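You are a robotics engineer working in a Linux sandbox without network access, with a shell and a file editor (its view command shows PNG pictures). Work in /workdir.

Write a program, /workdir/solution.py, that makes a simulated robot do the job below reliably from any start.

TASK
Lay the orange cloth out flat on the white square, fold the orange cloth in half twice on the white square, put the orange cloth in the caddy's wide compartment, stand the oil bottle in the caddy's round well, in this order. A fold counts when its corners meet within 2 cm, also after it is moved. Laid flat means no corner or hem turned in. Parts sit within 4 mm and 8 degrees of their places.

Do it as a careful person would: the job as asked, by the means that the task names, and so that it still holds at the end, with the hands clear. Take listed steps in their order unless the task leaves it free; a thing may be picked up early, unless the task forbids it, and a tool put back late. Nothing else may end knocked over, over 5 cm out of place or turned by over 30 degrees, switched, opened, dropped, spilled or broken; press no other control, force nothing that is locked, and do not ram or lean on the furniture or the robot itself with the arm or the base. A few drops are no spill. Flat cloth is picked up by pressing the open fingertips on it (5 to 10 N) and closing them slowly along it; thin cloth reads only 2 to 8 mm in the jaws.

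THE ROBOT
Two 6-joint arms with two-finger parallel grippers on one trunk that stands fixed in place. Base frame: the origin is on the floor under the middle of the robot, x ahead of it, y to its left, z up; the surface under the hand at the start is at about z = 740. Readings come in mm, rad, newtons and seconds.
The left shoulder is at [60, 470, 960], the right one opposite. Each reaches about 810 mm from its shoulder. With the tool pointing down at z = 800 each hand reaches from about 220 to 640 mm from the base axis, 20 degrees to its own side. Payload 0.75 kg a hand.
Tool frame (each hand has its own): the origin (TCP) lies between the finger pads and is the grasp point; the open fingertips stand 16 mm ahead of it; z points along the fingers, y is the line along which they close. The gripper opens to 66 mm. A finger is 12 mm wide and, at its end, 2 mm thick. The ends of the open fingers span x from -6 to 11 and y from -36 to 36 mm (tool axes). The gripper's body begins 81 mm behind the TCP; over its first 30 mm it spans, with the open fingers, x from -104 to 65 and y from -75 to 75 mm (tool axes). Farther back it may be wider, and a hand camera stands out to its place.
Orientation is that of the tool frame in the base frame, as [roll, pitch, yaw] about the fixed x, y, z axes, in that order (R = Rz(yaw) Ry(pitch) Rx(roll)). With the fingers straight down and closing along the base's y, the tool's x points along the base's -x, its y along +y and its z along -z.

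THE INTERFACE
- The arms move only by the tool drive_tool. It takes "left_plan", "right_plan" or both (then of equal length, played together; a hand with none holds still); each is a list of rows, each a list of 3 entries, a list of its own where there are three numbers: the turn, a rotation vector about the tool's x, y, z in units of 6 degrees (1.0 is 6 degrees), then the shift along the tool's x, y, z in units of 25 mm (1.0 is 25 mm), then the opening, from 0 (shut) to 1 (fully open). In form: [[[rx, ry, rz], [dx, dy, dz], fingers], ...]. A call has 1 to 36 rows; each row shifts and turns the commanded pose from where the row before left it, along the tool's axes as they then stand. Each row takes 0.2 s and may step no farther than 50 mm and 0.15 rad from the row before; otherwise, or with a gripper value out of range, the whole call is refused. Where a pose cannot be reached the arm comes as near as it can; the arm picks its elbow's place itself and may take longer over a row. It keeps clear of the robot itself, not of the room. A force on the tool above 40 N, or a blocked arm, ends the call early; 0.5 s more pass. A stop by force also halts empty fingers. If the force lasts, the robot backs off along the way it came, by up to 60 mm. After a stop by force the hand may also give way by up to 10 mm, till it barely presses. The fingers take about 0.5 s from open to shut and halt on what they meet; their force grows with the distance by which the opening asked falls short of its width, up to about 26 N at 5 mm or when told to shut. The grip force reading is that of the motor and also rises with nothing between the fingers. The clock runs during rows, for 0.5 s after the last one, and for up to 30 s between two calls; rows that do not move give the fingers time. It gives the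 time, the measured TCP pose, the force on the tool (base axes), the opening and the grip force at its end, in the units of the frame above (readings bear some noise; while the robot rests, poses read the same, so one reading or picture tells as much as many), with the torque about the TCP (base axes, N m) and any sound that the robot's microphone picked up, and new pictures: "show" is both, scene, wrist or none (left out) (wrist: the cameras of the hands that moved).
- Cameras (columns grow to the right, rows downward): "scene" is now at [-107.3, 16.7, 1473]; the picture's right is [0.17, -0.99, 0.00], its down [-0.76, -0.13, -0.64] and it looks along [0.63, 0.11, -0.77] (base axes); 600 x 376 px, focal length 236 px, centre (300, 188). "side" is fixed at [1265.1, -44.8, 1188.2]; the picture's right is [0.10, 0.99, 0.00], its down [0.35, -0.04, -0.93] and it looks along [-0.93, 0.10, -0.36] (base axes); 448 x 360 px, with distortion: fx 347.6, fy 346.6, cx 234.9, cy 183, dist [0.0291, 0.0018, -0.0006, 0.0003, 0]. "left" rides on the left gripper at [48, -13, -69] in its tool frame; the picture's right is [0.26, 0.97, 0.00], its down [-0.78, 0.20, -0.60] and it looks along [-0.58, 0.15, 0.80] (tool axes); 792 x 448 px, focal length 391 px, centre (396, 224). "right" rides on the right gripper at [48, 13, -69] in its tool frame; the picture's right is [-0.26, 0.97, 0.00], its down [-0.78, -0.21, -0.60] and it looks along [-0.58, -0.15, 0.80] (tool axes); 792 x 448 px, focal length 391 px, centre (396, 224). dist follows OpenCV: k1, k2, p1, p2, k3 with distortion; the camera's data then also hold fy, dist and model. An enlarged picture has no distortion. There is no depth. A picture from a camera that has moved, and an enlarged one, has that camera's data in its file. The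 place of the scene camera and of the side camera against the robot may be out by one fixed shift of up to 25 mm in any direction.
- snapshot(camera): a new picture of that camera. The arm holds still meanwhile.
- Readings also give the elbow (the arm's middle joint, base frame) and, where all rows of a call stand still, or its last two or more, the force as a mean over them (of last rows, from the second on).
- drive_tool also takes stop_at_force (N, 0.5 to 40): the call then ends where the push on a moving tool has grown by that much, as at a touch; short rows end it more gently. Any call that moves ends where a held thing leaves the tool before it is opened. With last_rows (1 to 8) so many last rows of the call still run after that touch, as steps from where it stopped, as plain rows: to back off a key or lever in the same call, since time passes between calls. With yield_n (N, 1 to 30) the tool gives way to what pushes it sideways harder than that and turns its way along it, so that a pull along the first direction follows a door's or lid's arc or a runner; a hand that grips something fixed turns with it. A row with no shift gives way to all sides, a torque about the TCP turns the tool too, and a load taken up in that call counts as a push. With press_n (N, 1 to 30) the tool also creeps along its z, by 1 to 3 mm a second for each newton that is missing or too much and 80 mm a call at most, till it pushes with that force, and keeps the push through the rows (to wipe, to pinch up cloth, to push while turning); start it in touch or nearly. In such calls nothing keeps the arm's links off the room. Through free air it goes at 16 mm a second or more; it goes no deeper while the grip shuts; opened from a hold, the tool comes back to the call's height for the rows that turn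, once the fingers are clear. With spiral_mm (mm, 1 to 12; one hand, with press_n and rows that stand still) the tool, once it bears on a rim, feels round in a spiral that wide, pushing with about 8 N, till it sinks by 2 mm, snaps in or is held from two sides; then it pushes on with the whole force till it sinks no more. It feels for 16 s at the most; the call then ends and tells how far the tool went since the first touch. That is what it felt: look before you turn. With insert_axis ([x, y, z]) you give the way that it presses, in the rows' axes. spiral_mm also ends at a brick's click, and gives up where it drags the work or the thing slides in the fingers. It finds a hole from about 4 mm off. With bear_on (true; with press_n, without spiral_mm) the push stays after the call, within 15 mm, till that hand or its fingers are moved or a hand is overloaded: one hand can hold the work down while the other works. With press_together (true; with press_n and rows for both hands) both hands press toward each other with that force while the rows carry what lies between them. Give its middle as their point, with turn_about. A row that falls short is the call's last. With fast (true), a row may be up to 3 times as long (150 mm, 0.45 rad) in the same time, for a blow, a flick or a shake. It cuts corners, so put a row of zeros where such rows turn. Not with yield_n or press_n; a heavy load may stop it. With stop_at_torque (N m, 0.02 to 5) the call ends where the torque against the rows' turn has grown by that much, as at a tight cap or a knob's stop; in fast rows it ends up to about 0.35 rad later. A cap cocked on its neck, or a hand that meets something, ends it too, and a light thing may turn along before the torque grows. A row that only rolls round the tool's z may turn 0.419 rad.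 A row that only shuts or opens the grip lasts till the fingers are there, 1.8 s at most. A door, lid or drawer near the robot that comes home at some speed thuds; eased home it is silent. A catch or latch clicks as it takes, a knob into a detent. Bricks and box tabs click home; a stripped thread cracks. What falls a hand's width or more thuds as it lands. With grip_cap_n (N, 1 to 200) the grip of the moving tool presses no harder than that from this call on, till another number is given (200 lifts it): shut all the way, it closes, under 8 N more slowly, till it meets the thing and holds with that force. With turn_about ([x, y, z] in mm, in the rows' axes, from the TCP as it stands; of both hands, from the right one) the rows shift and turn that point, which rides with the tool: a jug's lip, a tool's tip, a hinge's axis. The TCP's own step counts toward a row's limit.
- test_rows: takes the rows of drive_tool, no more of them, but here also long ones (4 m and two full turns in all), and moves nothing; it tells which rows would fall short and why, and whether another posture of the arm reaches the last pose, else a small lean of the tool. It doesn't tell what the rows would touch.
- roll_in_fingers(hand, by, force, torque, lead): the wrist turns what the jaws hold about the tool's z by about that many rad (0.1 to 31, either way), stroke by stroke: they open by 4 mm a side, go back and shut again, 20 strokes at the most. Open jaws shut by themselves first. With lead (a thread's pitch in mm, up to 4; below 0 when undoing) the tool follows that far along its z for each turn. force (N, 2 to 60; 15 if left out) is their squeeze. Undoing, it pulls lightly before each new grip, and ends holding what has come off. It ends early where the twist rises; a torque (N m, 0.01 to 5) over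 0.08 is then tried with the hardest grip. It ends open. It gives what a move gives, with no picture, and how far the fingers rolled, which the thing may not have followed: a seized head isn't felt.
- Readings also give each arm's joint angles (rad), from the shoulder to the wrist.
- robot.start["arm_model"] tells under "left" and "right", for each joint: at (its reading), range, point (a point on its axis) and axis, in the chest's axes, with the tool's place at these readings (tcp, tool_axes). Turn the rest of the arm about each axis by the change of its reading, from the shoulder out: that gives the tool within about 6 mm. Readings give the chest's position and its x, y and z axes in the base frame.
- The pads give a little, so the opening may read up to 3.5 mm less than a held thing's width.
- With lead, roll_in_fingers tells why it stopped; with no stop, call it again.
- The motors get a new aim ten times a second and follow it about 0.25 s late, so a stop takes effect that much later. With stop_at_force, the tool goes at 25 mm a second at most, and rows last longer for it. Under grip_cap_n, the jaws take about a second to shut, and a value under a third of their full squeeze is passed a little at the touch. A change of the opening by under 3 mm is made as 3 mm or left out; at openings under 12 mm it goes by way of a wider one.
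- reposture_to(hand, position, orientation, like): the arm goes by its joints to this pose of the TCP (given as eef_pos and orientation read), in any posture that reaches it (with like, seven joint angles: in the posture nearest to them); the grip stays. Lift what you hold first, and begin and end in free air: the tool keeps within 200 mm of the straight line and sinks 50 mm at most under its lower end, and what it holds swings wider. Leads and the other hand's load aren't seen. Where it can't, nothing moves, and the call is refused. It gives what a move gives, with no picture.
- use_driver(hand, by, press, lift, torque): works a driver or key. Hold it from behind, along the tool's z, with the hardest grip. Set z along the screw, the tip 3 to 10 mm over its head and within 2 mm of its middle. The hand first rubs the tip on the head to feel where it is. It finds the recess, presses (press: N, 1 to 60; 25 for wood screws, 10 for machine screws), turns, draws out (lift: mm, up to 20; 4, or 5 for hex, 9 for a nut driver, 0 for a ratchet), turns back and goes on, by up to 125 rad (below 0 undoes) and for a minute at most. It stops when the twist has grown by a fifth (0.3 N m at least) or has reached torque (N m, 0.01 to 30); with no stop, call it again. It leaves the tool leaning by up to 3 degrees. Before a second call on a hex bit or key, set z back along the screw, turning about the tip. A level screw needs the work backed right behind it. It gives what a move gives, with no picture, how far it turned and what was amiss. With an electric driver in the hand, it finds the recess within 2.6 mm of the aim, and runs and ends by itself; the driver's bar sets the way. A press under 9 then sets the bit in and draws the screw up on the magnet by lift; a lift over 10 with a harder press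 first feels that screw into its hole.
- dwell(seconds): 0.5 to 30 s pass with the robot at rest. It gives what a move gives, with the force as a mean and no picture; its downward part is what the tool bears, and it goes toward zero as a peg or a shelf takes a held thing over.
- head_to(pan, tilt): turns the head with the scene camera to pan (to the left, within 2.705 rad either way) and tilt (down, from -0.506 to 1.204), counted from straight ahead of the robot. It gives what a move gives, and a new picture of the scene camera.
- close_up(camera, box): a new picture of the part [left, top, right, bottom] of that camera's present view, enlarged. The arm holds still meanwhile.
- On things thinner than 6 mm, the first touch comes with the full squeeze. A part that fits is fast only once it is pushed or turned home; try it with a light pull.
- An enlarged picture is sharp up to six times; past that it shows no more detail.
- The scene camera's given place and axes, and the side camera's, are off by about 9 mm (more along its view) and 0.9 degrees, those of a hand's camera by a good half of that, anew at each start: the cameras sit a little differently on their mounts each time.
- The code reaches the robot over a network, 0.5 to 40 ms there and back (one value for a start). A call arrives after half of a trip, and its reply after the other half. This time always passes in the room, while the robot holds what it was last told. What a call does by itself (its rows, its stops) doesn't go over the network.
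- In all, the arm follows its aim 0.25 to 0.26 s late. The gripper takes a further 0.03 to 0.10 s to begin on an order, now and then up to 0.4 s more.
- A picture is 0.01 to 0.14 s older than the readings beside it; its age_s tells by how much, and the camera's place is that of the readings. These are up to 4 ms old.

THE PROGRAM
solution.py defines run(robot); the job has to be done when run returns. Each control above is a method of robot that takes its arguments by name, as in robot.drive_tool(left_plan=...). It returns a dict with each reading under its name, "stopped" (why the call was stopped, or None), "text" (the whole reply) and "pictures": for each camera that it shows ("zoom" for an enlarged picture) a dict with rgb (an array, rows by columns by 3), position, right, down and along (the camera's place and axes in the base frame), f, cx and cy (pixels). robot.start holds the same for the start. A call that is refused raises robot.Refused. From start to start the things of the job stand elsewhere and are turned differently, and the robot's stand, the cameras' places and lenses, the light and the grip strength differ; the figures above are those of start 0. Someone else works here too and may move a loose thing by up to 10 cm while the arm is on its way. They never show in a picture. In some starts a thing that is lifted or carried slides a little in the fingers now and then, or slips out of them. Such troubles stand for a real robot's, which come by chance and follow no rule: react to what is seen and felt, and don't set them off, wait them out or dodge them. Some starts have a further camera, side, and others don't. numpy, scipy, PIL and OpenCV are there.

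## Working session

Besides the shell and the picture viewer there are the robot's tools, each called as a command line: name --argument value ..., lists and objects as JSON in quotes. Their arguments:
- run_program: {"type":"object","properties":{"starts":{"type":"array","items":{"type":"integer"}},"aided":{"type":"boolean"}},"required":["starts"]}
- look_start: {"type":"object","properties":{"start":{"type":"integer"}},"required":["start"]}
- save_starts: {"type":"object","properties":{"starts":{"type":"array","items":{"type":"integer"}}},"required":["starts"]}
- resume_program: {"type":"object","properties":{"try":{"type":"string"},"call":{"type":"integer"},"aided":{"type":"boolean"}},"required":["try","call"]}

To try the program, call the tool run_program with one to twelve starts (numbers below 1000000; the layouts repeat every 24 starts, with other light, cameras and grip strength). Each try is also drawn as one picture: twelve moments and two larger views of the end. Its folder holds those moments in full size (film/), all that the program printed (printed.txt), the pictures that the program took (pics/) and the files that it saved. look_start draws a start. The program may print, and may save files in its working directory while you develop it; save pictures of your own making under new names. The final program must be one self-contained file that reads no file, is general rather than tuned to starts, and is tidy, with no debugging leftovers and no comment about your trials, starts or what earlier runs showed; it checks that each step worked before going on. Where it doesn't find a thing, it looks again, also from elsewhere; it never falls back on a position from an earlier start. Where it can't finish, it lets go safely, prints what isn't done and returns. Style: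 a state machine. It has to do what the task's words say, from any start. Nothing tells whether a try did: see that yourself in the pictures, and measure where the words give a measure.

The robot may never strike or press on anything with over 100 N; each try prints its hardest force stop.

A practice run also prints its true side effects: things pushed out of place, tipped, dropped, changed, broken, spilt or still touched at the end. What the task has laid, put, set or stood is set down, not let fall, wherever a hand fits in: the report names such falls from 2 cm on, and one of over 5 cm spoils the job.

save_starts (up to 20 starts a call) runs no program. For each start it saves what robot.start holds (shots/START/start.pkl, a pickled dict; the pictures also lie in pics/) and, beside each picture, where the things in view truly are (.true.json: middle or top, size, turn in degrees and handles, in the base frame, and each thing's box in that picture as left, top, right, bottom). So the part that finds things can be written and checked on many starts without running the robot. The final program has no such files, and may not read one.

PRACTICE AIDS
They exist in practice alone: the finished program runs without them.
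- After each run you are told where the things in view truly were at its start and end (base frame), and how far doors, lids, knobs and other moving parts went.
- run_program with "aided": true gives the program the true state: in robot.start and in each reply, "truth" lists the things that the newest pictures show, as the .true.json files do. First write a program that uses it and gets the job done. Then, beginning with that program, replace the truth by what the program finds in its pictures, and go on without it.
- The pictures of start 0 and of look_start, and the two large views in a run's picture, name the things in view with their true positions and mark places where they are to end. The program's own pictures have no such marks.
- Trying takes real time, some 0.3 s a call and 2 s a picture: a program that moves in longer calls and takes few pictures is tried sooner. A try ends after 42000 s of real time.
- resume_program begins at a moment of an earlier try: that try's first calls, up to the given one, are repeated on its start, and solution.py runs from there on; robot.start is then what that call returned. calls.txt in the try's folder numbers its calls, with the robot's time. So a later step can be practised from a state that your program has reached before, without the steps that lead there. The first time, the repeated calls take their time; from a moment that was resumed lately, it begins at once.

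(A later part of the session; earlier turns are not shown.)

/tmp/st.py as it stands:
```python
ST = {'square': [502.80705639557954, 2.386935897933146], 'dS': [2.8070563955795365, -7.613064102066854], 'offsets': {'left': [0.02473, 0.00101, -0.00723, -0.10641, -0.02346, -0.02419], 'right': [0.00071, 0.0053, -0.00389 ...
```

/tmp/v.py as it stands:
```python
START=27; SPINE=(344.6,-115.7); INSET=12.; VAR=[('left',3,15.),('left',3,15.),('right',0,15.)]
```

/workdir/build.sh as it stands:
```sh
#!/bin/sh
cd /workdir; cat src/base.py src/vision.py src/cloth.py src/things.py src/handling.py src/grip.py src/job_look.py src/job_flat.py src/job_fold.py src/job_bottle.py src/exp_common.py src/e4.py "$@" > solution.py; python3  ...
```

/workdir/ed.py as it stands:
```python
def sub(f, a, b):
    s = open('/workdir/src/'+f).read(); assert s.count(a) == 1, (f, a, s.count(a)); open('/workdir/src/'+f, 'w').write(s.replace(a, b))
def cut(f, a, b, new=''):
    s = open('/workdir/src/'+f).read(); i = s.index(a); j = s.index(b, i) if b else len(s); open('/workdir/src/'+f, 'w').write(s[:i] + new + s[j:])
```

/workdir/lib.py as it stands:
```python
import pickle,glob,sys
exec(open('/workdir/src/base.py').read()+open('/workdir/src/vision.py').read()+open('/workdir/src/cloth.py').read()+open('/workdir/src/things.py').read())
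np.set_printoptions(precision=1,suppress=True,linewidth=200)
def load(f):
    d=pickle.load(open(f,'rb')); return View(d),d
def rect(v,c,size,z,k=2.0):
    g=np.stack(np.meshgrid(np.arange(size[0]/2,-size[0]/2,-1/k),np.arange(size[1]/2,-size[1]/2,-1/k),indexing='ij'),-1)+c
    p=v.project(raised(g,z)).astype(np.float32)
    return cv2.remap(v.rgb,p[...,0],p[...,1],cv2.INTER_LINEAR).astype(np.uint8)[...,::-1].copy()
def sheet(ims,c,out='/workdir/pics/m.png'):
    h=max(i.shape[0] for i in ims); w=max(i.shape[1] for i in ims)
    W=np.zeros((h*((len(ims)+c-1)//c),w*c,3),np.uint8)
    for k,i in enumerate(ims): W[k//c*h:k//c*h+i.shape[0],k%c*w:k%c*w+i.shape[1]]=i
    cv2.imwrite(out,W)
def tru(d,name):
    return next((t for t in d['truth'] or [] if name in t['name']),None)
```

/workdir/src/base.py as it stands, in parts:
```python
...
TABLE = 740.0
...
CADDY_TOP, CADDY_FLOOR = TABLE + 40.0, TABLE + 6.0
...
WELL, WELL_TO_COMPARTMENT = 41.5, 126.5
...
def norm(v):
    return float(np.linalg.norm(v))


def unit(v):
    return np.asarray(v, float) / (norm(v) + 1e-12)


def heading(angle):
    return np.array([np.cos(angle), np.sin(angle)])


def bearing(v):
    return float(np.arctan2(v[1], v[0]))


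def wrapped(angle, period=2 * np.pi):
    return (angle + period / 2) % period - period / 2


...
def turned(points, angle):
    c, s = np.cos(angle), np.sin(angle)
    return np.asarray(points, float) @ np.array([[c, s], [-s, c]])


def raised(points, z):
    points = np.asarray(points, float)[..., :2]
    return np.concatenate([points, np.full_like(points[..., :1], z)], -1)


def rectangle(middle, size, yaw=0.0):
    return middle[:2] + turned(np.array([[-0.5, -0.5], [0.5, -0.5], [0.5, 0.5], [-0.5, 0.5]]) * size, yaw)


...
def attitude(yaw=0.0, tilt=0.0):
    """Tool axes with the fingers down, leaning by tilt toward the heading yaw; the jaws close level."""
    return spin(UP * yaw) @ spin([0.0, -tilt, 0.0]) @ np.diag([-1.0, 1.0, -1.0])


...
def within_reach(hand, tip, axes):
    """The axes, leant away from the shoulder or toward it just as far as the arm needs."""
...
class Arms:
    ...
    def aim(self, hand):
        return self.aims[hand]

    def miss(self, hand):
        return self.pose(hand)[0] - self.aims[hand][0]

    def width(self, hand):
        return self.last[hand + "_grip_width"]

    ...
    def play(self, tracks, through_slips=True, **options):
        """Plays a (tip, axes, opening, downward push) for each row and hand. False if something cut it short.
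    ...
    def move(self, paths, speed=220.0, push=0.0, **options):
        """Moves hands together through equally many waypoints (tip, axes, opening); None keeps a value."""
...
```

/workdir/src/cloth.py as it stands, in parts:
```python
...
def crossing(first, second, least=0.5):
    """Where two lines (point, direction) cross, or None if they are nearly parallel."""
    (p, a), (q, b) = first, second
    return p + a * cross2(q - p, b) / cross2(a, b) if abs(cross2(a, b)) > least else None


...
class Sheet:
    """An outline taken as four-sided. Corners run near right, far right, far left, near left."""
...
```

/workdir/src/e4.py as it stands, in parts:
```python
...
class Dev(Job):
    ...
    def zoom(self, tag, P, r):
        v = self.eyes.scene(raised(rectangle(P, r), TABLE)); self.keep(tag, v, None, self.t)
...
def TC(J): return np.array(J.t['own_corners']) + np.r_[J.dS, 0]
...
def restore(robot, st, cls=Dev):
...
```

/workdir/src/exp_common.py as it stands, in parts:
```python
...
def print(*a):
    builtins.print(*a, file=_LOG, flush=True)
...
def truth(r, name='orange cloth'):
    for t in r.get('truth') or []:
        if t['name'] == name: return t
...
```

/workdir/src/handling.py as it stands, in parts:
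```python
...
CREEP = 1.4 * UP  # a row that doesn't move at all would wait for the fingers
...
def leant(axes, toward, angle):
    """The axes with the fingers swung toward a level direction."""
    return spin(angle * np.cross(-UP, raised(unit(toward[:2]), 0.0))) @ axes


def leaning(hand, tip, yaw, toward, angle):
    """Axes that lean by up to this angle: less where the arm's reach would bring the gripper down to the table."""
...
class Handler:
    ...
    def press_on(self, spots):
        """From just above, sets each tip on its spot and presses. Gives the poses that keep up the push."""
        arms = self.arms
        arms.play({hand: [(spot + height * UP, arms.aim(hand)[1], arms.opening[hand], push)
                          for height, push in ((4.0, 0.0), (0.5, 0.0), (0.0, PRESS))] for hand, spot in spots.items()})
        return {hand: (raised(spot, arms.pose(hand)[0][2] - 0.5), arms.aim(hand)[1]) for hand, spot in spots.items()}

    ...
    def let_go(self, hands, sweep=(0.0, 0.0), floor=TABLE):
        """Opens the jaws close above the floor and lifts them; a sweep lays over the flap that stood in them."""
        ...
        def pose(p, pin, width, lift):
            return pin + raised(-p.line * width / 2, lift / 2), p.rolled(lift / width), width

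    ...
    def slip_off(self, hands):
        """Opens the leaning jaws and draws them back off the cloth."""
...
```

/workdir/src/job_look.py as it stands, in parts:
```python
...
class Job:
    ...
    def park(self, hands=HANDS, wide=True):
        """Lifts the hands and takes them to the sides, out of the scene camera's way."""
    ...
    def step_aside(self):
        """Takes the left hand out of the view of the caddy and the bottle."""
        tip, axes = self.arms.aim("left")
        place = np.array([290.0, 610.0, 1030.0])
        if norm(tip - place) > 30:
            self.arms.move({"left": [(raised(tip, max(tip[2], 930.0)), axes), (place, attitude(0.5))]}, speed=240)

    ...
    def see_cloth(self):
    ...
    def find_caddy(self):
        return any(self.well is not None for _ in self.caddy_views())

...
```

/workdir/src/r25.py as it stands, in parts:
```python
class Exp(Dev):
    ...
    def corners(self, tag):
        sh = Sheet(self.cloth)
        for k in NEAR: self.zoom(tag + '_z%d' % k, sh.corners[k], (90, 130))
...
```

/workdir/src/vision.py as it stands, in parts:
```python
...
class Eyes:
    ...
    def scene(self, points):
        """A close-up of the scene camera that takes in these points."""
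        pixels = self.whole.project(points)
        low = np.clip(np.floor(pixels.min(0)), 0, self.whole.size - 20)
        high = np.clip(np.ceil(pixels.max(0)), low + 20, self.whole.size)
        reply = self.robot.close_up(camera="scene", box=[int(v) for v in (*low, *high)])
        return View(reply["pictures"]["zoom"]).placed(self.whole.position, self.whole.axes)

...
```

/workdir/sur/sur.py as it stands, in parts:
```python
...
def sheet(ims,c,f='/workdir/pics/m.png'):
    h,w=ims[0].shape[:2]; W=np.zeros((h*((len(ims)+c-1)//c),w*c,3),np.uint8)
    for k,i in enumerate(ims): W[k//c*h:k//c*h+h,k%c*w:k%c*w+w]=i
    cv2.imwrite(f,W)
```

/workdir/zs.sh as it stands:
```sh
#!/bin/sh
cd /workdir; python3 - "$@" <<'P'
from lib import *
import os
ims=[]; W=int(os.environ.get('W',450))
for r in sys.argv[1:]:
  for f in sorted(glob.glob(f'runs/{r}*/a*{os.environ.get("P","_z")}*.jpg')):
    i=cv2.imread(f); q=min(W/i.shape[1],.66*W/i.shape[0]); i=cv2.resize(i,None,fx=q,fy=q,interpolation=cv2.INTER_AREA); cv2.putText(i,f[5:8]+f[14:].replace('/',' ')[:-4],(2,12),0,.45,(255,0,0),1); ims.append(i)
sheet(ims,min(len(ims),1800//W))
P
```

View /workdir/pics/m.png

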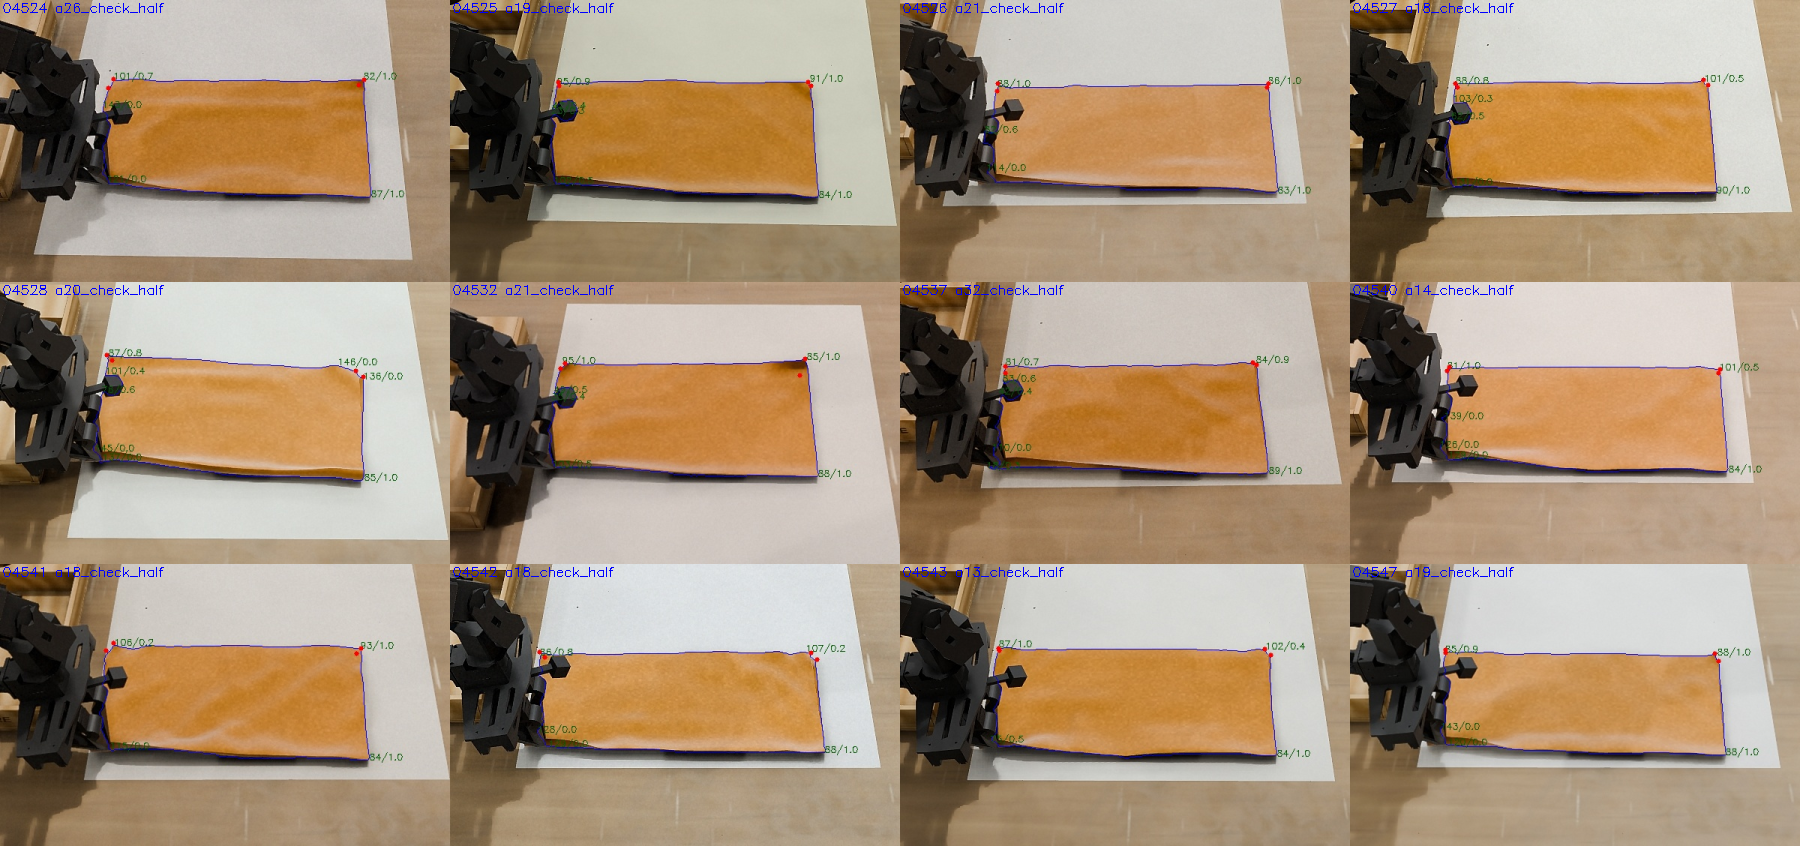

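```bash
cd /workdir; grep '^##' runs/045_start43/log.txt | tail -12; cat mk.sh fv.sh; sed -n '/## fold_once/,/## take_bottle/p' runs/045_start43/log.txt | cut -c1-200; cat src/r35.py
```

```text
## survey 111.0 call 69
## fold_once 112.9 call 72
## fold_twice 130.2 call 83
## check_quarter 141.8 call 88
## take_spine 146.2 call 92
## stow_cloth 154.7 call 97
## check_stowed 162.3 call 101
## take_bottle 164.9 call 105
## carry_bottle 174.5 call 111
## insert_bottle 183.5 call 117
## leave_bottle 189.3 call 121
## check_bottle 192.4 call 123
#!/bin/sh
# mk.sh RUN_FOLDER src/rN.py : builds a resume program with that run's calibration
cd /workdir; echo "ST = $(grep -m1 STATE runs/$1/log.txt | cut -c7-)" > /tmp/st.py; shift; ./build.sh /tmp/st.py "$@"
#!/bin/sh
# fv.sh "dict(...)" : fan variant on 033_start27:101
cd /workdir; echo "START=27; SPINE=(344.6,-115.7); INSET=12.; VAR=$1" > /tmp/v.py; ./mk.sh 033_start27 src/x1.py src/x2.py src/x3.py /tmp/v.py src/${2:-r35}.py
## fold_once 112.9 call 72
  PINCH [('l', [506.0, 150.0], 'yaw 1.47 tilt -0.00 askew 0.00 op 40', 131), ('r', [478.0, -135.0], 'yaw 1.51 tilt 0.00 askew 0.00 op 40', 126)]
  pinch<logged_pinch       t=116.9 | l [507.1 152.1 755.2] lag[ 0.7 -0.7  2.7] F[ 1 -2  4] w39.4 | r [ 480.1 -132.1  756. ] lag[1.8 0.4 3.5] F[2 1 3] w38.9
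  hover<shut_on            t=117.7 | l [506.2 152.6 749. ] lag[-0.1 -0.2  1.5] F[1 0 3] w39.4 | r [ 479.9 -132.1  750.4] lag[1.6 0.4 2.9] F[1 2 3] w38.9
  hover<shut_on            t=118.4 | l [506.1 153.1 746.9] lag[-0.3  0.2 -0.6] F[-4  2  4] w39.4 | r [ 478.7 -133.4  747.4] lag[ 1.6 -0.6 -0.1] F[11  8 -4] w38.9
  hover<shut_on            t=119.2 | l [505.6 153.1 746.6] lag[-1.   0.4 -0.9] F[-13   9   2] w39.4 | r [ 478.2 -132.5  747.2] lag[ 1.4 -0.4 -0.3] F[10  7 -2] w38.9
  press_on<shut_on         t=120.3 | l [506.7 152.3 741.2] lag[ 0.1 -0.4  0.7] F[-6  4  9] w39.4 | r [ 477.6 -133.   740.4] lag[ 0.8 -0.9 -0.1] F[ 6  4 10] w38.9
  shut_on<pinch            t=122.2 | l [506.2 151.9 740.9] lag[-0.4 -0.8  0.9] F[ 7 -5 13] w7.8 | r [ 476.4 -130.9  740.2] lag[-0.4  1.2  1. ] F[-1  0 11] w3.2
  lay<fold_once            t=123.7 | l [506.8 151.7 782.7] lag[ 0.8  1.8 -2.3] F[ 0  0 -6] w2.3 | r [ 476.8 -129.4  782. ] lag[ 0.2 -0.5 -3. ] F[ 0  0 -6] w2.9
  lay<fold_once            t=125.8 | l [546.9 176.6 907.8] lag[1.9 0.2 0.8] F[-17   9  -3] w2.3 | r [ 544.5 -111.5  904.4] lag[-0.5 -1.5 -2.6] F[8 4 0] w2.9
LOOK 12 hang None [[547, 193, 774], [560, 191, 778], [545, -118, 772], [527, -121, 774]] (0.09, 922.0) real 1223
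   hand->corners {'left': [134, 131, 328, 331], 'right': [327, 324, 133, 132]}
  put_down<lay             t=128.0 | l [347.8 176.8 746.2] lag[ 2.8  0.4 -0.8] F[ 7 -7 -6] w2.3 | r [ 347.4 -109.6  747.4] lag[2.4 0.4 0.4] F[ 7  9 -5] w2.9
## fold_twice 130.2 call 83
LOOK 13 check_half area 0.48 [[478, 191, 745], [478, 191, 749], [481, -120, 744], [475, -126, 741]] (0.5, 761.0) real 1312
   sheet sides [137.8 325.7 131.  299.7] fill 0.992 gaps [-1.7  1.6  6.   1.2] cuts [1.3 4.9 3.3 4.9] wav [1.5 1.7 5.2 5.4] yaw 0.00 mid [-85.8  24. ]
   SPREAD check_half [4, 9, 311, 311, 317, 317]
REL check_half {'Tr': [6, 6, 3], 'Tl': [3, 317, 8], 'Bl': [3, 317, 4]} max 317
  fan<fold_twice           t=140.1 | l [ 346.2 -119.3  756.4] lag[0.8 0.1 1.4] F[ 1 -3  4] w2.3
  slip_off<fan             t=141.8 | l [ 318.2 -113.5  805.3] lag[ 1.2  0.5 -2.4] F[  4 -20  -6] w29.9
## check_quarter 141.8 call 88
LOOK 14 check_quarter area 0.27 [[476, -128, 750], [468, -134, 749], [466, -132, 742], [461, -136, 741]] (0.27, 756.0) real 1431
   sheet sides [162.4 159.5 152.  159.7] fill 1.000 gaps [4.7 7.4 0.8 7.8] cuts [1.7 6.6 3.6 6.1] wav [1.6 3.7 1.6 0.6] yaw -0.05 mid [-95.2 -62.5]
   SPREAD check_quarter [6, 7, 10, 10, 13, 19]
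REL check_quarter {'Tr': [5, 4, 1], 'Tl': [7, 2, 8], 'Bl': [15, 8, 9]} max 19
LOOK 15 quarter_z None [[476, -128, 750], [468, -134, 749], [466, -132, 742], [461, -136, 741]] (0.27, 756.0) real 1432
## take_spine 146.2 call 92
LOOK 16 caddy_take_spine None [[476, -128, 750], [468, -134, 749], [466, -132, 742], [461, -136, 741]] (0.27, 756.0) real 1433
   well [102.8 329.2] yaw 0.00 covered 0
  scoop<take_spine         t=150.6 | l [408.4  29.3 763.2] lag[ 0.8  1.  -0. ] F[-7  7  5] w33.1
  press_on<scoop           t=151.7 | l [409.1  27.5 752.8] lag[ 1.6  1.2 -0.4] F[-2  4 12] w32.5
  scoop<take_spine         t=153.1 | l [413.4   8.1 753. ] lag[7.6 5.7 0.7] F[-9 10  7] w33.1
  scoop<take_spine         t=154.7 | l [407.9   2.6 752.9] lag[ 2.1  0.3 -0.8] F[-1  1  0] w8.7
## stow_cloth 154.7 call 97
  stow_cloth<<module>      t=155.6 | l [408.2  24.4 776.4] lag[ 0.9  0.1 -1.6] F[ 9 -8 -8] w8.7
LOOK 17 hang None [[477, -98, 750], [468, -110, 749], [466, -108, 742], [461, -112, 741]] (0.25, 787.0) real 1486
   hand->corners {'left': [146, 153, 152, 154]}
  put_down<stow_cloth      t=160.4 | l [475.8 398.2 773.7] lag[ 0.2  1.5 -0.3] F[2 0 3] w8.4
## check_stowed 162.3 call 101
LOOK 18 check_stowed None [[553, 282, 755], [539, 264, 755], [537, 265, 748], [536, 264, 747]] (0.27, 769.0) real 1558
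   SPREAD check_stowed [1, 7, 8, 22, 24, 26]
REL check_stowed {'Tr': [1, 1, 1], 'Tl': [3, 0, 8], 'Bl': [17, 18, 8]} max 26
LOOK 19 caddy_check_stowed None [[553, 282, 755], [539, 264, 755], [537, 265, 748], [536, 264, 747]] (0.27, 769.0) real 1559
   well [102.8 329.2] yaw 0.00 covered 9
LOOK 20 stowed None [[553, 282, 755], [539, 264, 755], [537, 265, 748], [536, 264, 747]] (0.27, 769.0) real 1560
   SPREAD check_stowed [1, 7, 8, 22, 24, 26]
REL check_stowed {'Tr': [1, 1, 1], 'Tl': [3, 0, 8], 'Bl': [17, 18, 8]} max 26
## take_bottle 164.9 call 105
def d(J, tag, P, side=False):
    if side: side_view(J, tag, raised(P, 760), 150)
    else: J.eyes.scene(raised(rectangle(P, (300, 400)), TABLE))
    J.t = truth(J.robot.seen) or J.t; C = TC(J)[J.ids]
    s = '%-7s Tl-Bl %s Tr-Br %s mid-mid %s max %d base %s' % (tag, (C[2] - C[3]).round().astype(int).tolist(), (C[1] - C[0]).round().astype(int).tolist(), ((C[2] + C[3] - C[0] - C[1]) / 2).round().astype(int).tolist(), max(norm(a - b) for a in C for b in C), C[0].round()); print(s); builtins.print(s)
def run(robot):
    J = restore(robot, ST); A, H = J.arms, J.handler; H.held = dict(left=None); J.ids = IDS[START]; V = dict(dict(h=35., lean=0., over=6., peel=75., mode='fan', back=17.), **VAR); builtins.print(V)
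    J.park(['right']); J.see_cloth(); sheet = Sheet(J.cloth); F = sheet.middle + [0, -50]; d(J, 'strip', F)
    start = A.pose('left')[0][:2]; along = unit(np.array(SPINE) - start)
    edge = crossing((start, along), (sheet.corners[0], unit(sheet.corners[1] - sheet.corners[0])))
    target = edge + turned([V['over'] - INSET, -2.], bearing(along))
    along = unit(target - start); across = turned(along, np.pi / 2); pivot = (start + target) / 2 - V['back'] * across
    yaw = wrapped(bearing(A.aim("left")[1][:2, 1]) - np.pi / 2)
    def mirrored(angle, height, share=1.0, lean=0.):
        normal = turned(along, angle)
        return (raised(start + 2 * share * normal * ((pivot - start) @ normal), TABLE + height), leant(attitude(yaw - share * (np.pi - 2 * angle)), turned(across, 2 * angle), lean))
    if V['mode'] == 'fan':
        peel = [mirrored(np.pi / 4, height, share) for share, height in ((0.15, 35.0), (0.5, V['peel']), (1.0, V['h'] + 5))]
        circle = [mirrored(np.pi / 4 * left, np.interp(left, [0.0, 0.15, 0.7, 1.0], [12.0 + 4 * V['lean'], V['h'], V['h'], V['h'] + 5]), 1., V['lean'] * np.interp(left, [.5, 1], [1, 0])) for left in np.linspace(1, 0, 9)[1:]]
        A.move({'left': peel + circle[:3]}, speed=110); d(J, 'c3', F)
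        A.move({'left': circle[3:6]}, speed=110); d(J, 'c6', F)
        A.move({'left': circle[6:]}, speed=110)
    d(J, 'held', F, True)
    if V['lean']: H.slip_off(['left'])
    else: H.let_go(['left'], sweep=-22 * across, floor=TABLE + 4)
    J.park(['left'], wide=False); d(J, 'free', F, True); J.zoom('quarter_z', F + [0, -30], (220, 260))
```

```bash
cd /workdir; P=[0-9]_stowed W=450 ./zs.sh 045
```

```text
(no output)
```

View /workdir/pics/m.png

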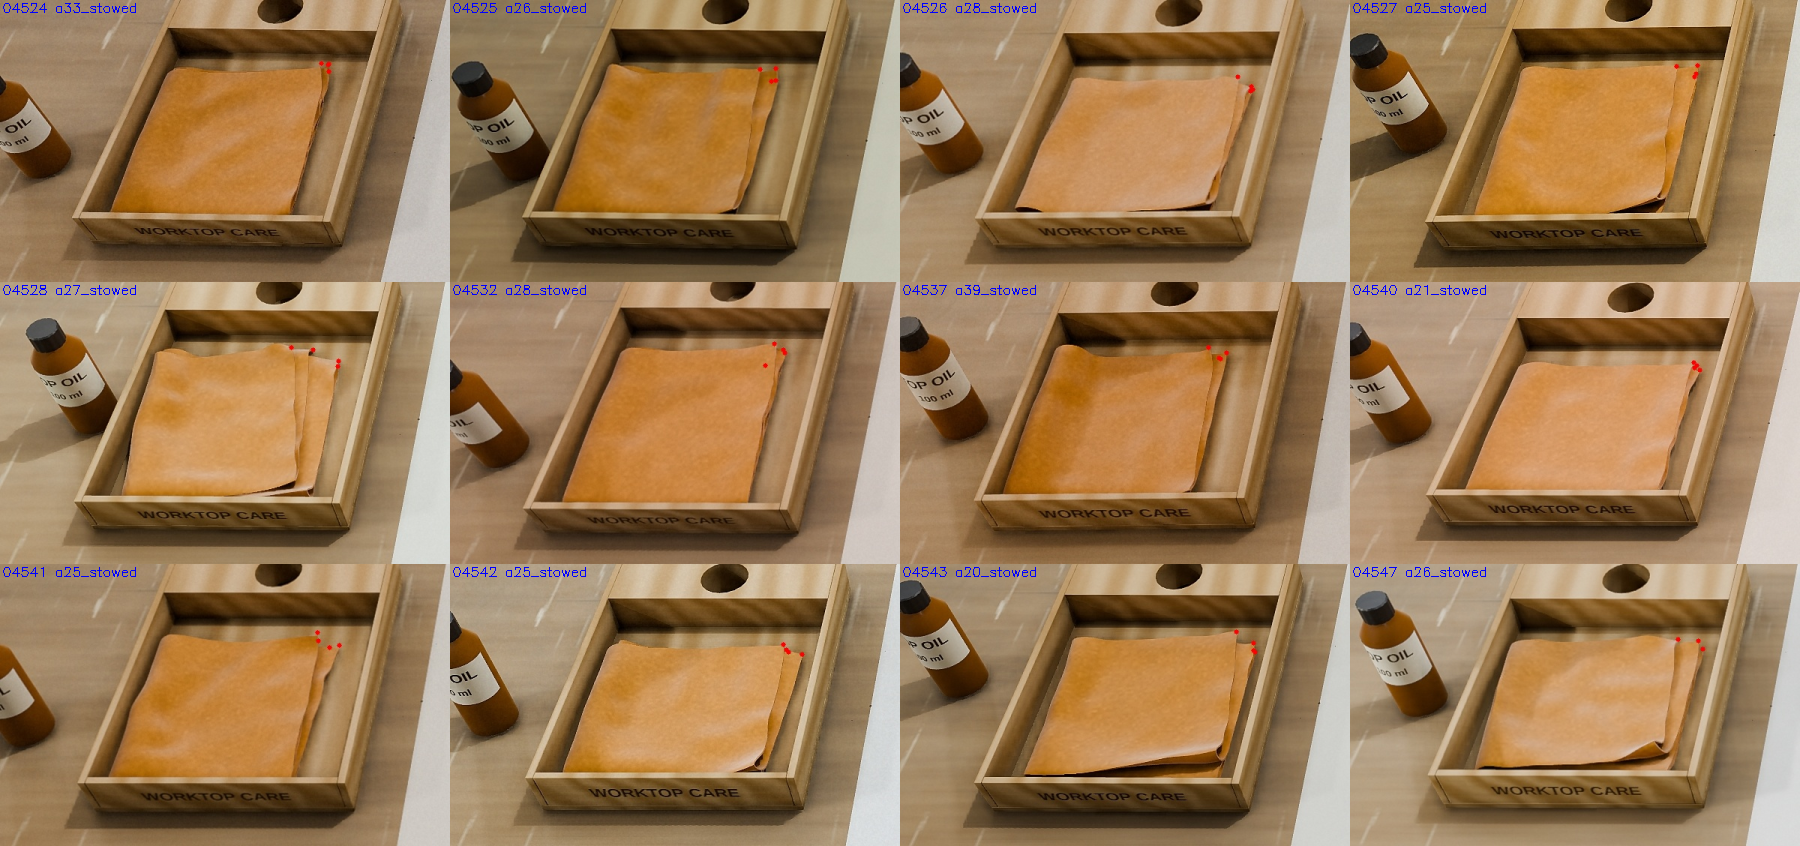

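```bash
cd /workdir; cat > src/x4.py <<'EOF'
def d(J, tag, P, r=(300, 400)):
    J.eyes.scene(raised(rectangle(P, r), TABLE))
    J.t = truth(J.robot.seen) or J.t; C = TC(J)[J.ids]
    s = '%-7s Tr %s Tl %s Bl %s | Tl-Bl %s max %d base %s w %.1f' % (tag, *((C[k] - C[0]).round().astype(int).tolist() for k in (1, 2, 3)), (C[2] - C[3]).round().astype(int).tolist(), max(norm(a - b) for a in C for b in C), C[0].round(), J.arms.width('left')); print(s); builtins.print(s)
def xfan(J, V):
    A, H = J.arms, J.handler
    J.park(['right']); J.see_cloth(); sheet = Sheet(J.cloth); F = sheet.middle + [0, -50]; d(J, 'strip', F)
    start = A.pose('left')[0][:2]; along = unit(np.array(SPINE) - start)
    edge = crossing((start, along), (sheet.corners[0], unit(sheet.corners[1] - sheet.corners[0])))
    target = edge + turned([V['over'] - INSET, V['near']], bearing(along))
    along = unit(target - start); across = turned(along, np.pi / 2); pivot = (start + target) / 2 - V['back'] * across
    yaw = wrapped(bearing(A.aim("left")[1][:2, 1]) - np.pi / 2)
    def mirrored(angle, height, share=1.0, lean=0.):
        normal = turned(along, angle); p = start + 2 * share * normal * ((pivot - start) @ normal)
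        if share == 1: p = p - unit(p - pivot) * V['shrink'] * max(height - 35, 0) ** 1.5 / 14
        tip = raised(p, TABLE + height)
        return tip, leaning('left', tip, yaw - share * (np.pi - 2 * angle), turned(across, 2 * angle), lean)
    peel = [mirrored(np.pi / 4, height, share) for share, height in ((0.15, 35.0), (0.5, V['peel']), (1.0, V['h0']))]
    circle = [mirrored(np.pi / 4 * left, np.interp(left, [0.0, 0.15, 0.7, 1.0], [15.0, V['h'], V['h'], V['h0']]), 1., V['lean'] * np.interp(left, [.5, 1], [1, 0])) for left in np.linspace(1, 0, 9)[1:]]
    if V['drop']: circle[-1:] = [mirrored(0, V['h'], 1., V['lean']), circle[-1]]
    if V['watch']:
        A.move({'left': peel}, speed=110); d(J, 'c0', F)
        A.move({'left': circle[:4]}, speed=110); d(J, 'c4', F)
        A.move({'left': circle[4:7]}, speed=110); d(J, 'c7', F)
        A.move({'left': circle[7:]}, speed=110)
    else: A.move({'left': peel + circle}, speed=V['speed'])
    d(J, 'held', F); H.slip_off(['left']); J.step_aside(); J.see_cloth(); d(J, 'free', F); J.zoom('quarter_z', F + [0, -30], (220, 260))
def xscoop(J, V):
    A, H = J.arms, J.handler; J.find_caddy(); c = Sheet(J.cloth).corners; F = c.mean(0); opening, depth = V['opening'], V['depth']
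    place, inward = c[3] + V['at'] * (c[2] - c[3]), turned(unit(c[2] - c[3]), -np.pi / 2)
    if V['side']: place, inward = (c[3] + c[0]) / 2, turned(unit(c[0] - c[3]), np.pi / 2)
    axes = within_reach("left", raised(place, TABLE + 12), leant(attitude(bearing(inward) + np.pi / 2), inward, V['slean']))
    to_middle = axes[:, 1] * np.sign(axes[2, 1]) * opening / 2
    def tip(gone, height): return raised(place + gone * inward, TABLE + 1.6 + height) + to_middle
    A.move({"left": [(tip(-30, 110), axes, opening), (tip(-30, 70),), (tip(-22, 25),), (tip(-18, 10),)]})
    level = (H.press_on({"left": tip(-16, 0)})["left"][0] - tip(-16, 0))[2] + V['skim']
    A.move({"left": [(tip(-16, level + 0.5),), (tip(depth, level),)]}, speed=45); print('miss', A.miss('left')); d(J, 'under', F)
    ws = (opening - 7, opening - 14, 13.0, 0.0, 0.0)
    A.play({"left": [(tip(depth + V['adv'] * (opening - max(w, 5)) / (opening - 5), level) + CREEP * (row % 2), axes, w, 0.0) for row, w in enumerate(ws, 1)]})
    H.held['left'] = None; d(J, 'shut', F); J.zoom('shut_z', F, (220, 260))
    tip, axes = A.aim("left")
    A.move({"left": [(raised(tip[:2] - 22 * unit(axes[:2, 2]), TABLE + 38),)]}, speed=110); d(J, 'lifted', F)
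    middle, way = J.well - WELL_TO_COMPARTMENT * heading(J.caddy_yaw), heading(J.caddy_yaw + np.pi / 2)
    if V['side']:
        arc = [(raised(tip[:2] + p, TABLE + 40), leant(attitude(a + np.pi / 2), heading(a), V['slean'])) for p, a in (([-25, 30], -.4), ([-15, 80], -.9), ([20, 130], -1.4))]
        A.move({'left': arc}, speed=110); d(J, 'turned', F + [0, 50])
    shift = heading(J.caddy_yaw) * (V['at'] - .5) * 150
    path = [(raised(middle + shift + gone * way, TABLE + height), leant(attitude(J.caddy_yaw), -way, lean)) for gone, height, lean in V['path']]
    A.move({'left': path[:2]}, speed=110); d(J, 'wall', middle - [0, 80]); A.move({'left': path[2:]}, speed=110); d(J, 'in', middle)
    H.let_go(["left"], floor=CADDY_FLOOR + 6); J.step_aside(); d(J, 'stowed', middle); J.zoom('stowed_z', middle, (280, 300))
def run(robot):
    J = restore(robot, ST); J.ids = IDS
    V = dict(dict(h=35., h0=40., lean=.7, over=7., near=-2., peel=75., back=17., shrink=1., drop=0, watch=0, speed=110, fan=1, scoop=1, opening=34., depth=8., at=.5, side=0, slean=.75, skim=0., adv=0., path=((-175, 75, .75), (-40, 75, 0.6), (20, 62, 0.3), (62, 34, 0.08))), **VAR); builtins.print(VAR)
    if V['fan']: J.handler.held = dict(left=None); xfan(J, V)
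    else: J.see_cloth(); d(J, 'free', J.cloth.middle)
    if V['scoop']: xscoop(J, V)
EOF
cat > xv.sh <<'EOF'
#!/bin/sh
# xv.sh "dict(...)" : fan/scoop variant on 045_start43 (:83 strip, :92 quarter)
cd /workdir; echo "IDS=[3,2,1,0]; SPINE=(347.4,-109.6); INSET=12.; VAR=$1" > /tmp/v.py; ./mk.sh 045_start43 /tmp/v.py src/x4.py
EOF
chmod +x xv.sh; ./xv.sh "dict(h=65,h0=55,drop=1,watch=1,at=.25)"
```

```text
(no output)
```

resume_program --try "045_start43" --call 83 --aided true

```text
start 43: the program ran to its end; ended at 169 s after 39 calls; force stops 0; side effects: none; picture: runs/046_start43/film.png
truly, at the start (base frame, mm): orange cloth middle [531.0, -298.0, 762.0], its own corners [[578.0, -292.0, 741.0], [515.0, -211.0, 741.0], [568.0, -253.0, 747.0], [506.0, -415.0, 741.0]], 23% lying open; white square top [500.0, 10.0, 740.0], turned -90.0 degrees; caddy's wide compartment top [475.0, 340.0, 746.0], turned -90.0 degrees; brown oil bottle middle [506.0, 515.0, 797.0], turned -98.0 degrees
truly, at the end (base frame, mm): orange cloth middle [458.0, 343.0, 750.0], its own corners [[508.0, 258.0, 754.0], [497.0, 250.0, 753.0], [523.0, 263.0, 749.0], [522.0, 261.0, 747.0]], 27% lying open; white square top [500.0, 10.0, 740.0], turned -90.0 degrees; caddy's wide compartment top [475.0, 340.0, 746.0], turned -90.0 degrees; brown oil bottle middle [506.0, 515.0, 797.0], turned -98.0 degrees
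{'h': 65, 'h0': 55, 'drop': 1, 'watch': 1, 'at': 0.25}
strip   Tr [6, 6, 3] Tl [4, 317, 8] Bl [3, 317, 4] | Tl-Bl [1, 0, 4] max 317 base [ 474. -130.  741.] w 2.3
c0      Tr [6, 6, 3] Tl [31, 264, 1] Bl [24, 293, 9] | Tl-Bl [7, -29, -8] max 294 base [ 474. -130.  741.] w 2.3
c4      Tr [6, 6, 3] Tl [60, 97, 5] Bl [69, 114, 2] | Tl-Bl [-9, -17, 3] max 133 base [ 474. -130.  741.] w 2.3
c7      Tr [2, 2, 1] Tl [10, 6, 7] Bl [17, 12, 7] | Tl-Bl [-7, -6, 0] max 21 base [ 474. -130.  741.] w 2.3
held    Tr [3, 2, 2] Tl [-23, -15, 4] Bl [-15, -11, 7] | Tl-Bl [-8, -4, -3] max 31 base [ 474. -130.  741.] w 2.3
free    Tr [2, 2, 2] Tl [-23, -14, 4] Bl [-15, -11, 7] | Tl-Bl [-8, -3, -3] max 29 base [ 472. -131.  741.] w 28.4
under   Tr [2, 2, 2] Tl [-23, -14, 4] Bl [-15, -11, 7] | Tl-Bl [-8, -3, -3] max 29 base [ 472. -131.  741.] w 34.5
shut    Tr [2, 2, 2] Tl [-24, -15, 4] Bl [-17, -11, 7] | Tl-Bl [-7, -4, -3] max 31 base [ 473. -130.  741.] w 5.5
lifted  Tr [2, 2, 2] Tl [-25, -15, 4] Bl [-18, -10, 7] | Tl-Bl [-7, -5, -3] max 31 base [ 465. -110.  741.] w 5.5
wall    Tr [2, 2, 2] Tl [-25, -13, 4] Bl [-17, -9, 3] | Tl-Bl [-8, -4, 1] max 30 base [520. 167. 741.] w 5.2
in      Tr [1, 3, 2] Tl [-25, -10, 6] Bl [-15, -5, 8] | Tl-Bl [-10, -5, -2] max 29 base [521. 256. 747.] w 5.2
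stowed  Tr [1, 2, 2] Tl [-25, -11, 6] Bl [-14, -3, 7] | Tl-Bl [-11, -8, -1] max 29 base [521. 257. 747.] w 36.0
```

```bash
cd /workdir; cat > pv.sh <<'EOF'
#!/bin/sh
# pv.sh RUNFOLDER [W] : montage of the zoom pictures a run took
cd /workdir; python3 - "$@" <<'P'
from lib import *
import os
W=int(sys.argv[2]) if len(sys.argv)>2 else 450; ims=[]
fs=sorted(glob.glob(f'runs/{sys.argv[1]}/pics/*{os.environ.get("P","zoom")}*.png')+glob.glob(f'runs/{sys.argv[1]}/pics/*{os.environ.get("P","zoom")}*.jpg'))
for f in eval('fs['+os.environ.get('S',':')+']'):
    i=cv2.imread(f); q=min(W/i.shape[1],.66*W/i.shape[0]); i=cv2.resize(i,None,fx=q,fy=q,interpolation=cv2.INTER_AREA); cv2.putText(i,f.split('/')[-1],(2,12),0,.45,(255,0,0),1); ims.append(i)
sheet(ims,min(len(ims),1800//W))
P
EOF
chmod +x pv.sh; ls runs/046_start43/pics | tail -30 | tr '\n' ' '; S=-20: ./pv.sh 046_start43 360
```

```text
117_zoom.json 117_zoom.png 119_zoom.json 119_zoom.png 123_zoom.json 123_zoom.png 124_zoom.json 124_zoom.png 125_zoom.json 125_zoom.png 126_zoom.json 126_zoom.png 127_zoom.json 127_zoom.png 131_zoom.json 131_zoom.png 134_zoom.json 134_zoom.png 135_zoom.json 135_zoom.png 137_zoom.json 137_zoom.png 139_zoom.json 139_zoom.png 141_zoom.json 141_zoom.png 145_zoom.json 145_zoom.png 146_zoom.json 146_zoom.png 
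```

View /workdir/pics/m.png

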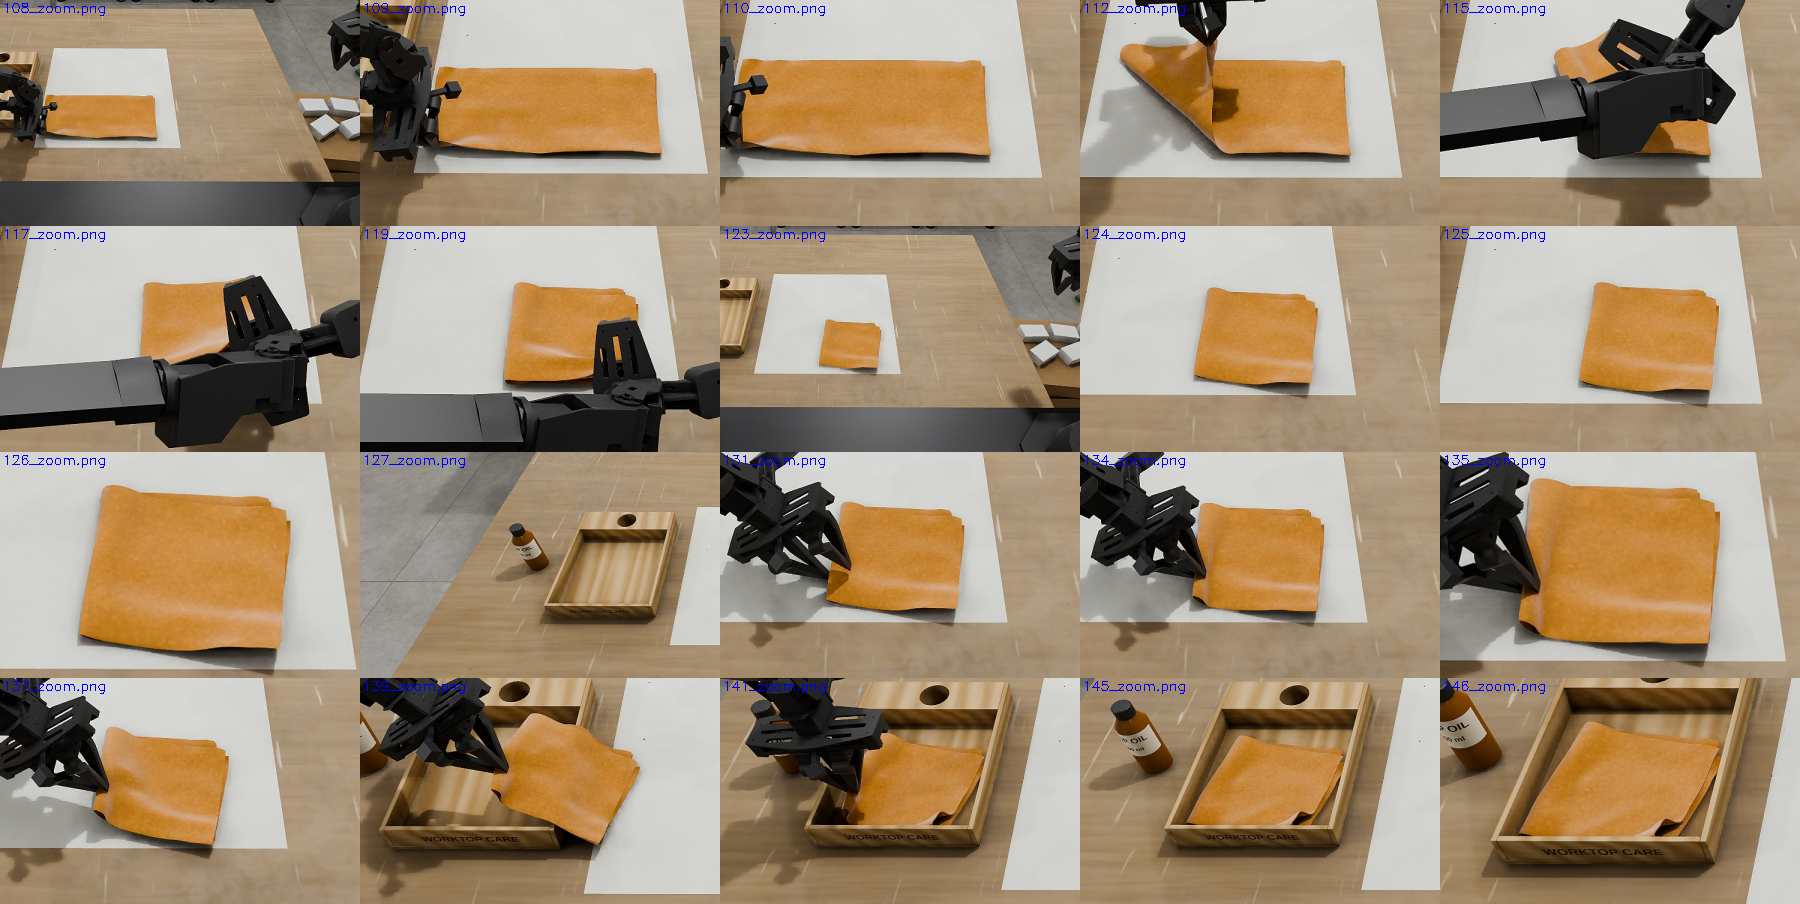

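```bash
cd /workdir; python3 - <<'EOF'
from ed import *
sub('x4.py',"circle[-1:] = [mirrored(0, V['h'], 1., V['lean']), circle[-1]]","circle[-1:] = [mirrored(V['drop'] / 280, V['h'], 1., V['lean']), circle[-1]]")
sub('x4.py',"A.move({'left': path[:2]}, speed=110); d(J, 'wall', middle - [0, 80]); A.move({'left': path[2:]}, speed=110)","k = len(path) // 2; A.move({'left': path[:k]}, speed=110); d(J, 'wall', middle - [0, 80]); A.move({'left': path[k:]}, speed=110)")
EOF
./xv.sh "dict(h=65,h0=55,drop=14,path=((-230,90,.5),(-170,150,.3),(-110,160,.25),(-40,145,.3),(10,105,.3),(45,65,.2),(62,34,.08)))"
```

```text
(no output)
```

resume_program --try "045_start43" --call 83 --aided true

```text
start 43: the program ran to its end; ended at 168 s after 33 calls; force stops 0; side effects: none; picture: runs/047_start43/film.png
truly, at the start (base frame, mm): orange cloth middle [531.0, -298.0, 762.0], its own corners [[578.0, -292.0, 741.0], [515.0, -211.0, 741.0], [568.0, -253.0, 747.0], [506.0, -415.0, 741.0]], 23% lying open; white square top [500.0, 10.0, 740.0], turned -90.0 degrees; caddy's wide compartment top [475.0, 340.0, 746.0], turned -90.0 degrees; brown oil bottle middle [506.0, 515.0, 797.0], turned -98.0 degrees
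truly, at the end (base frame, mm): orange cloth middle [471.0, 350.0, 750.0], its own corners [[556.0, 291.0, 752.0], [537.0, 272.0, 756.0], [538.0, 275.0, 747.0], [539.0, 279.0, 747.0]], 28% lying open; white square top [500.0, 10.0, 740.0], turned -90.0 degrees; caddy's wide compartment top [475.0, 340.0, 746.0], turned -90.0 degrees; brown oil bottle middle [506.0, 515.0, 797.0], turned -98.0 degrees
{'h': 65, 'h0': 55, 'drop': 14, 'path': ((-230, 90, 0.5), (-170, 150, 0.3), (-110, 160, 0.25), (-40, 145, 0.3), (10, 105, 0.3), (45, 65, 0.2), (62, 34, 0.08))}
strip   Tr [6, 6, 3] Tl [3, 317, 8] Bl [3, 317, 4] | Tl-Bl [0, 0, 4] max 317 base [ 474. -130.  741.] w 2.3
held    Tr [2, 3, 1] Tl [-3, -2, 8] Bl [5, 4, 10] | Tl-Bl [-8, -6, -2] max 11 base [ 475. -130.  741.] w 2.3
free    Tr [2, 3, 1] Tl [-3, -2, 9] Bl [4, 4, 10] | Tl-Bl [-7, -6, -1] max 11 base [ 473. -131.  741.] w 30.2
under   Tr [2, 3, 1] Tl [-3, -2, 9] Bl [4, 4, 10] | Tl-Bl [-7, -6, -1] max 11 base [ 473. -131.  741.] w 33.1
shut    Tr [2, 3, 1] Tl [-3, -2, 9] Bl [4, 4, 10] | Tl-Bl [-7, -6, -1] max 11 base [ 473. -131.  741.] w 8.7
lifted  Tr [2, 2, 1] Tl [-3, -2, 8] Bl [4, 8, 10] | Tl-Bl [-7, -10, -2] max 13 base [ 472. -107.  741.] w 8.7
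wall    Tr [8, -11, 0] Tl [10, -19, 1] Bl [17, -4, 15] | Tl-Bl [-7, -15, -14] max 23 base [506. 229. 743.] w 7.0
in      Tr [-1, -5, 0] Tl [-2, -8, 9] Bl [17, 12, 5] | Tl-Bl [-19, -20, 4] max 27 base [538. 275. 747.] w 6.7
stowed  Tr [-1, -4, 0] Tl [-2, -7, 9] Bl [17, 12, 5] | Tl-Bl [-19, -19, 4] max 27 base [538. 275. 747.] w 36.0
```

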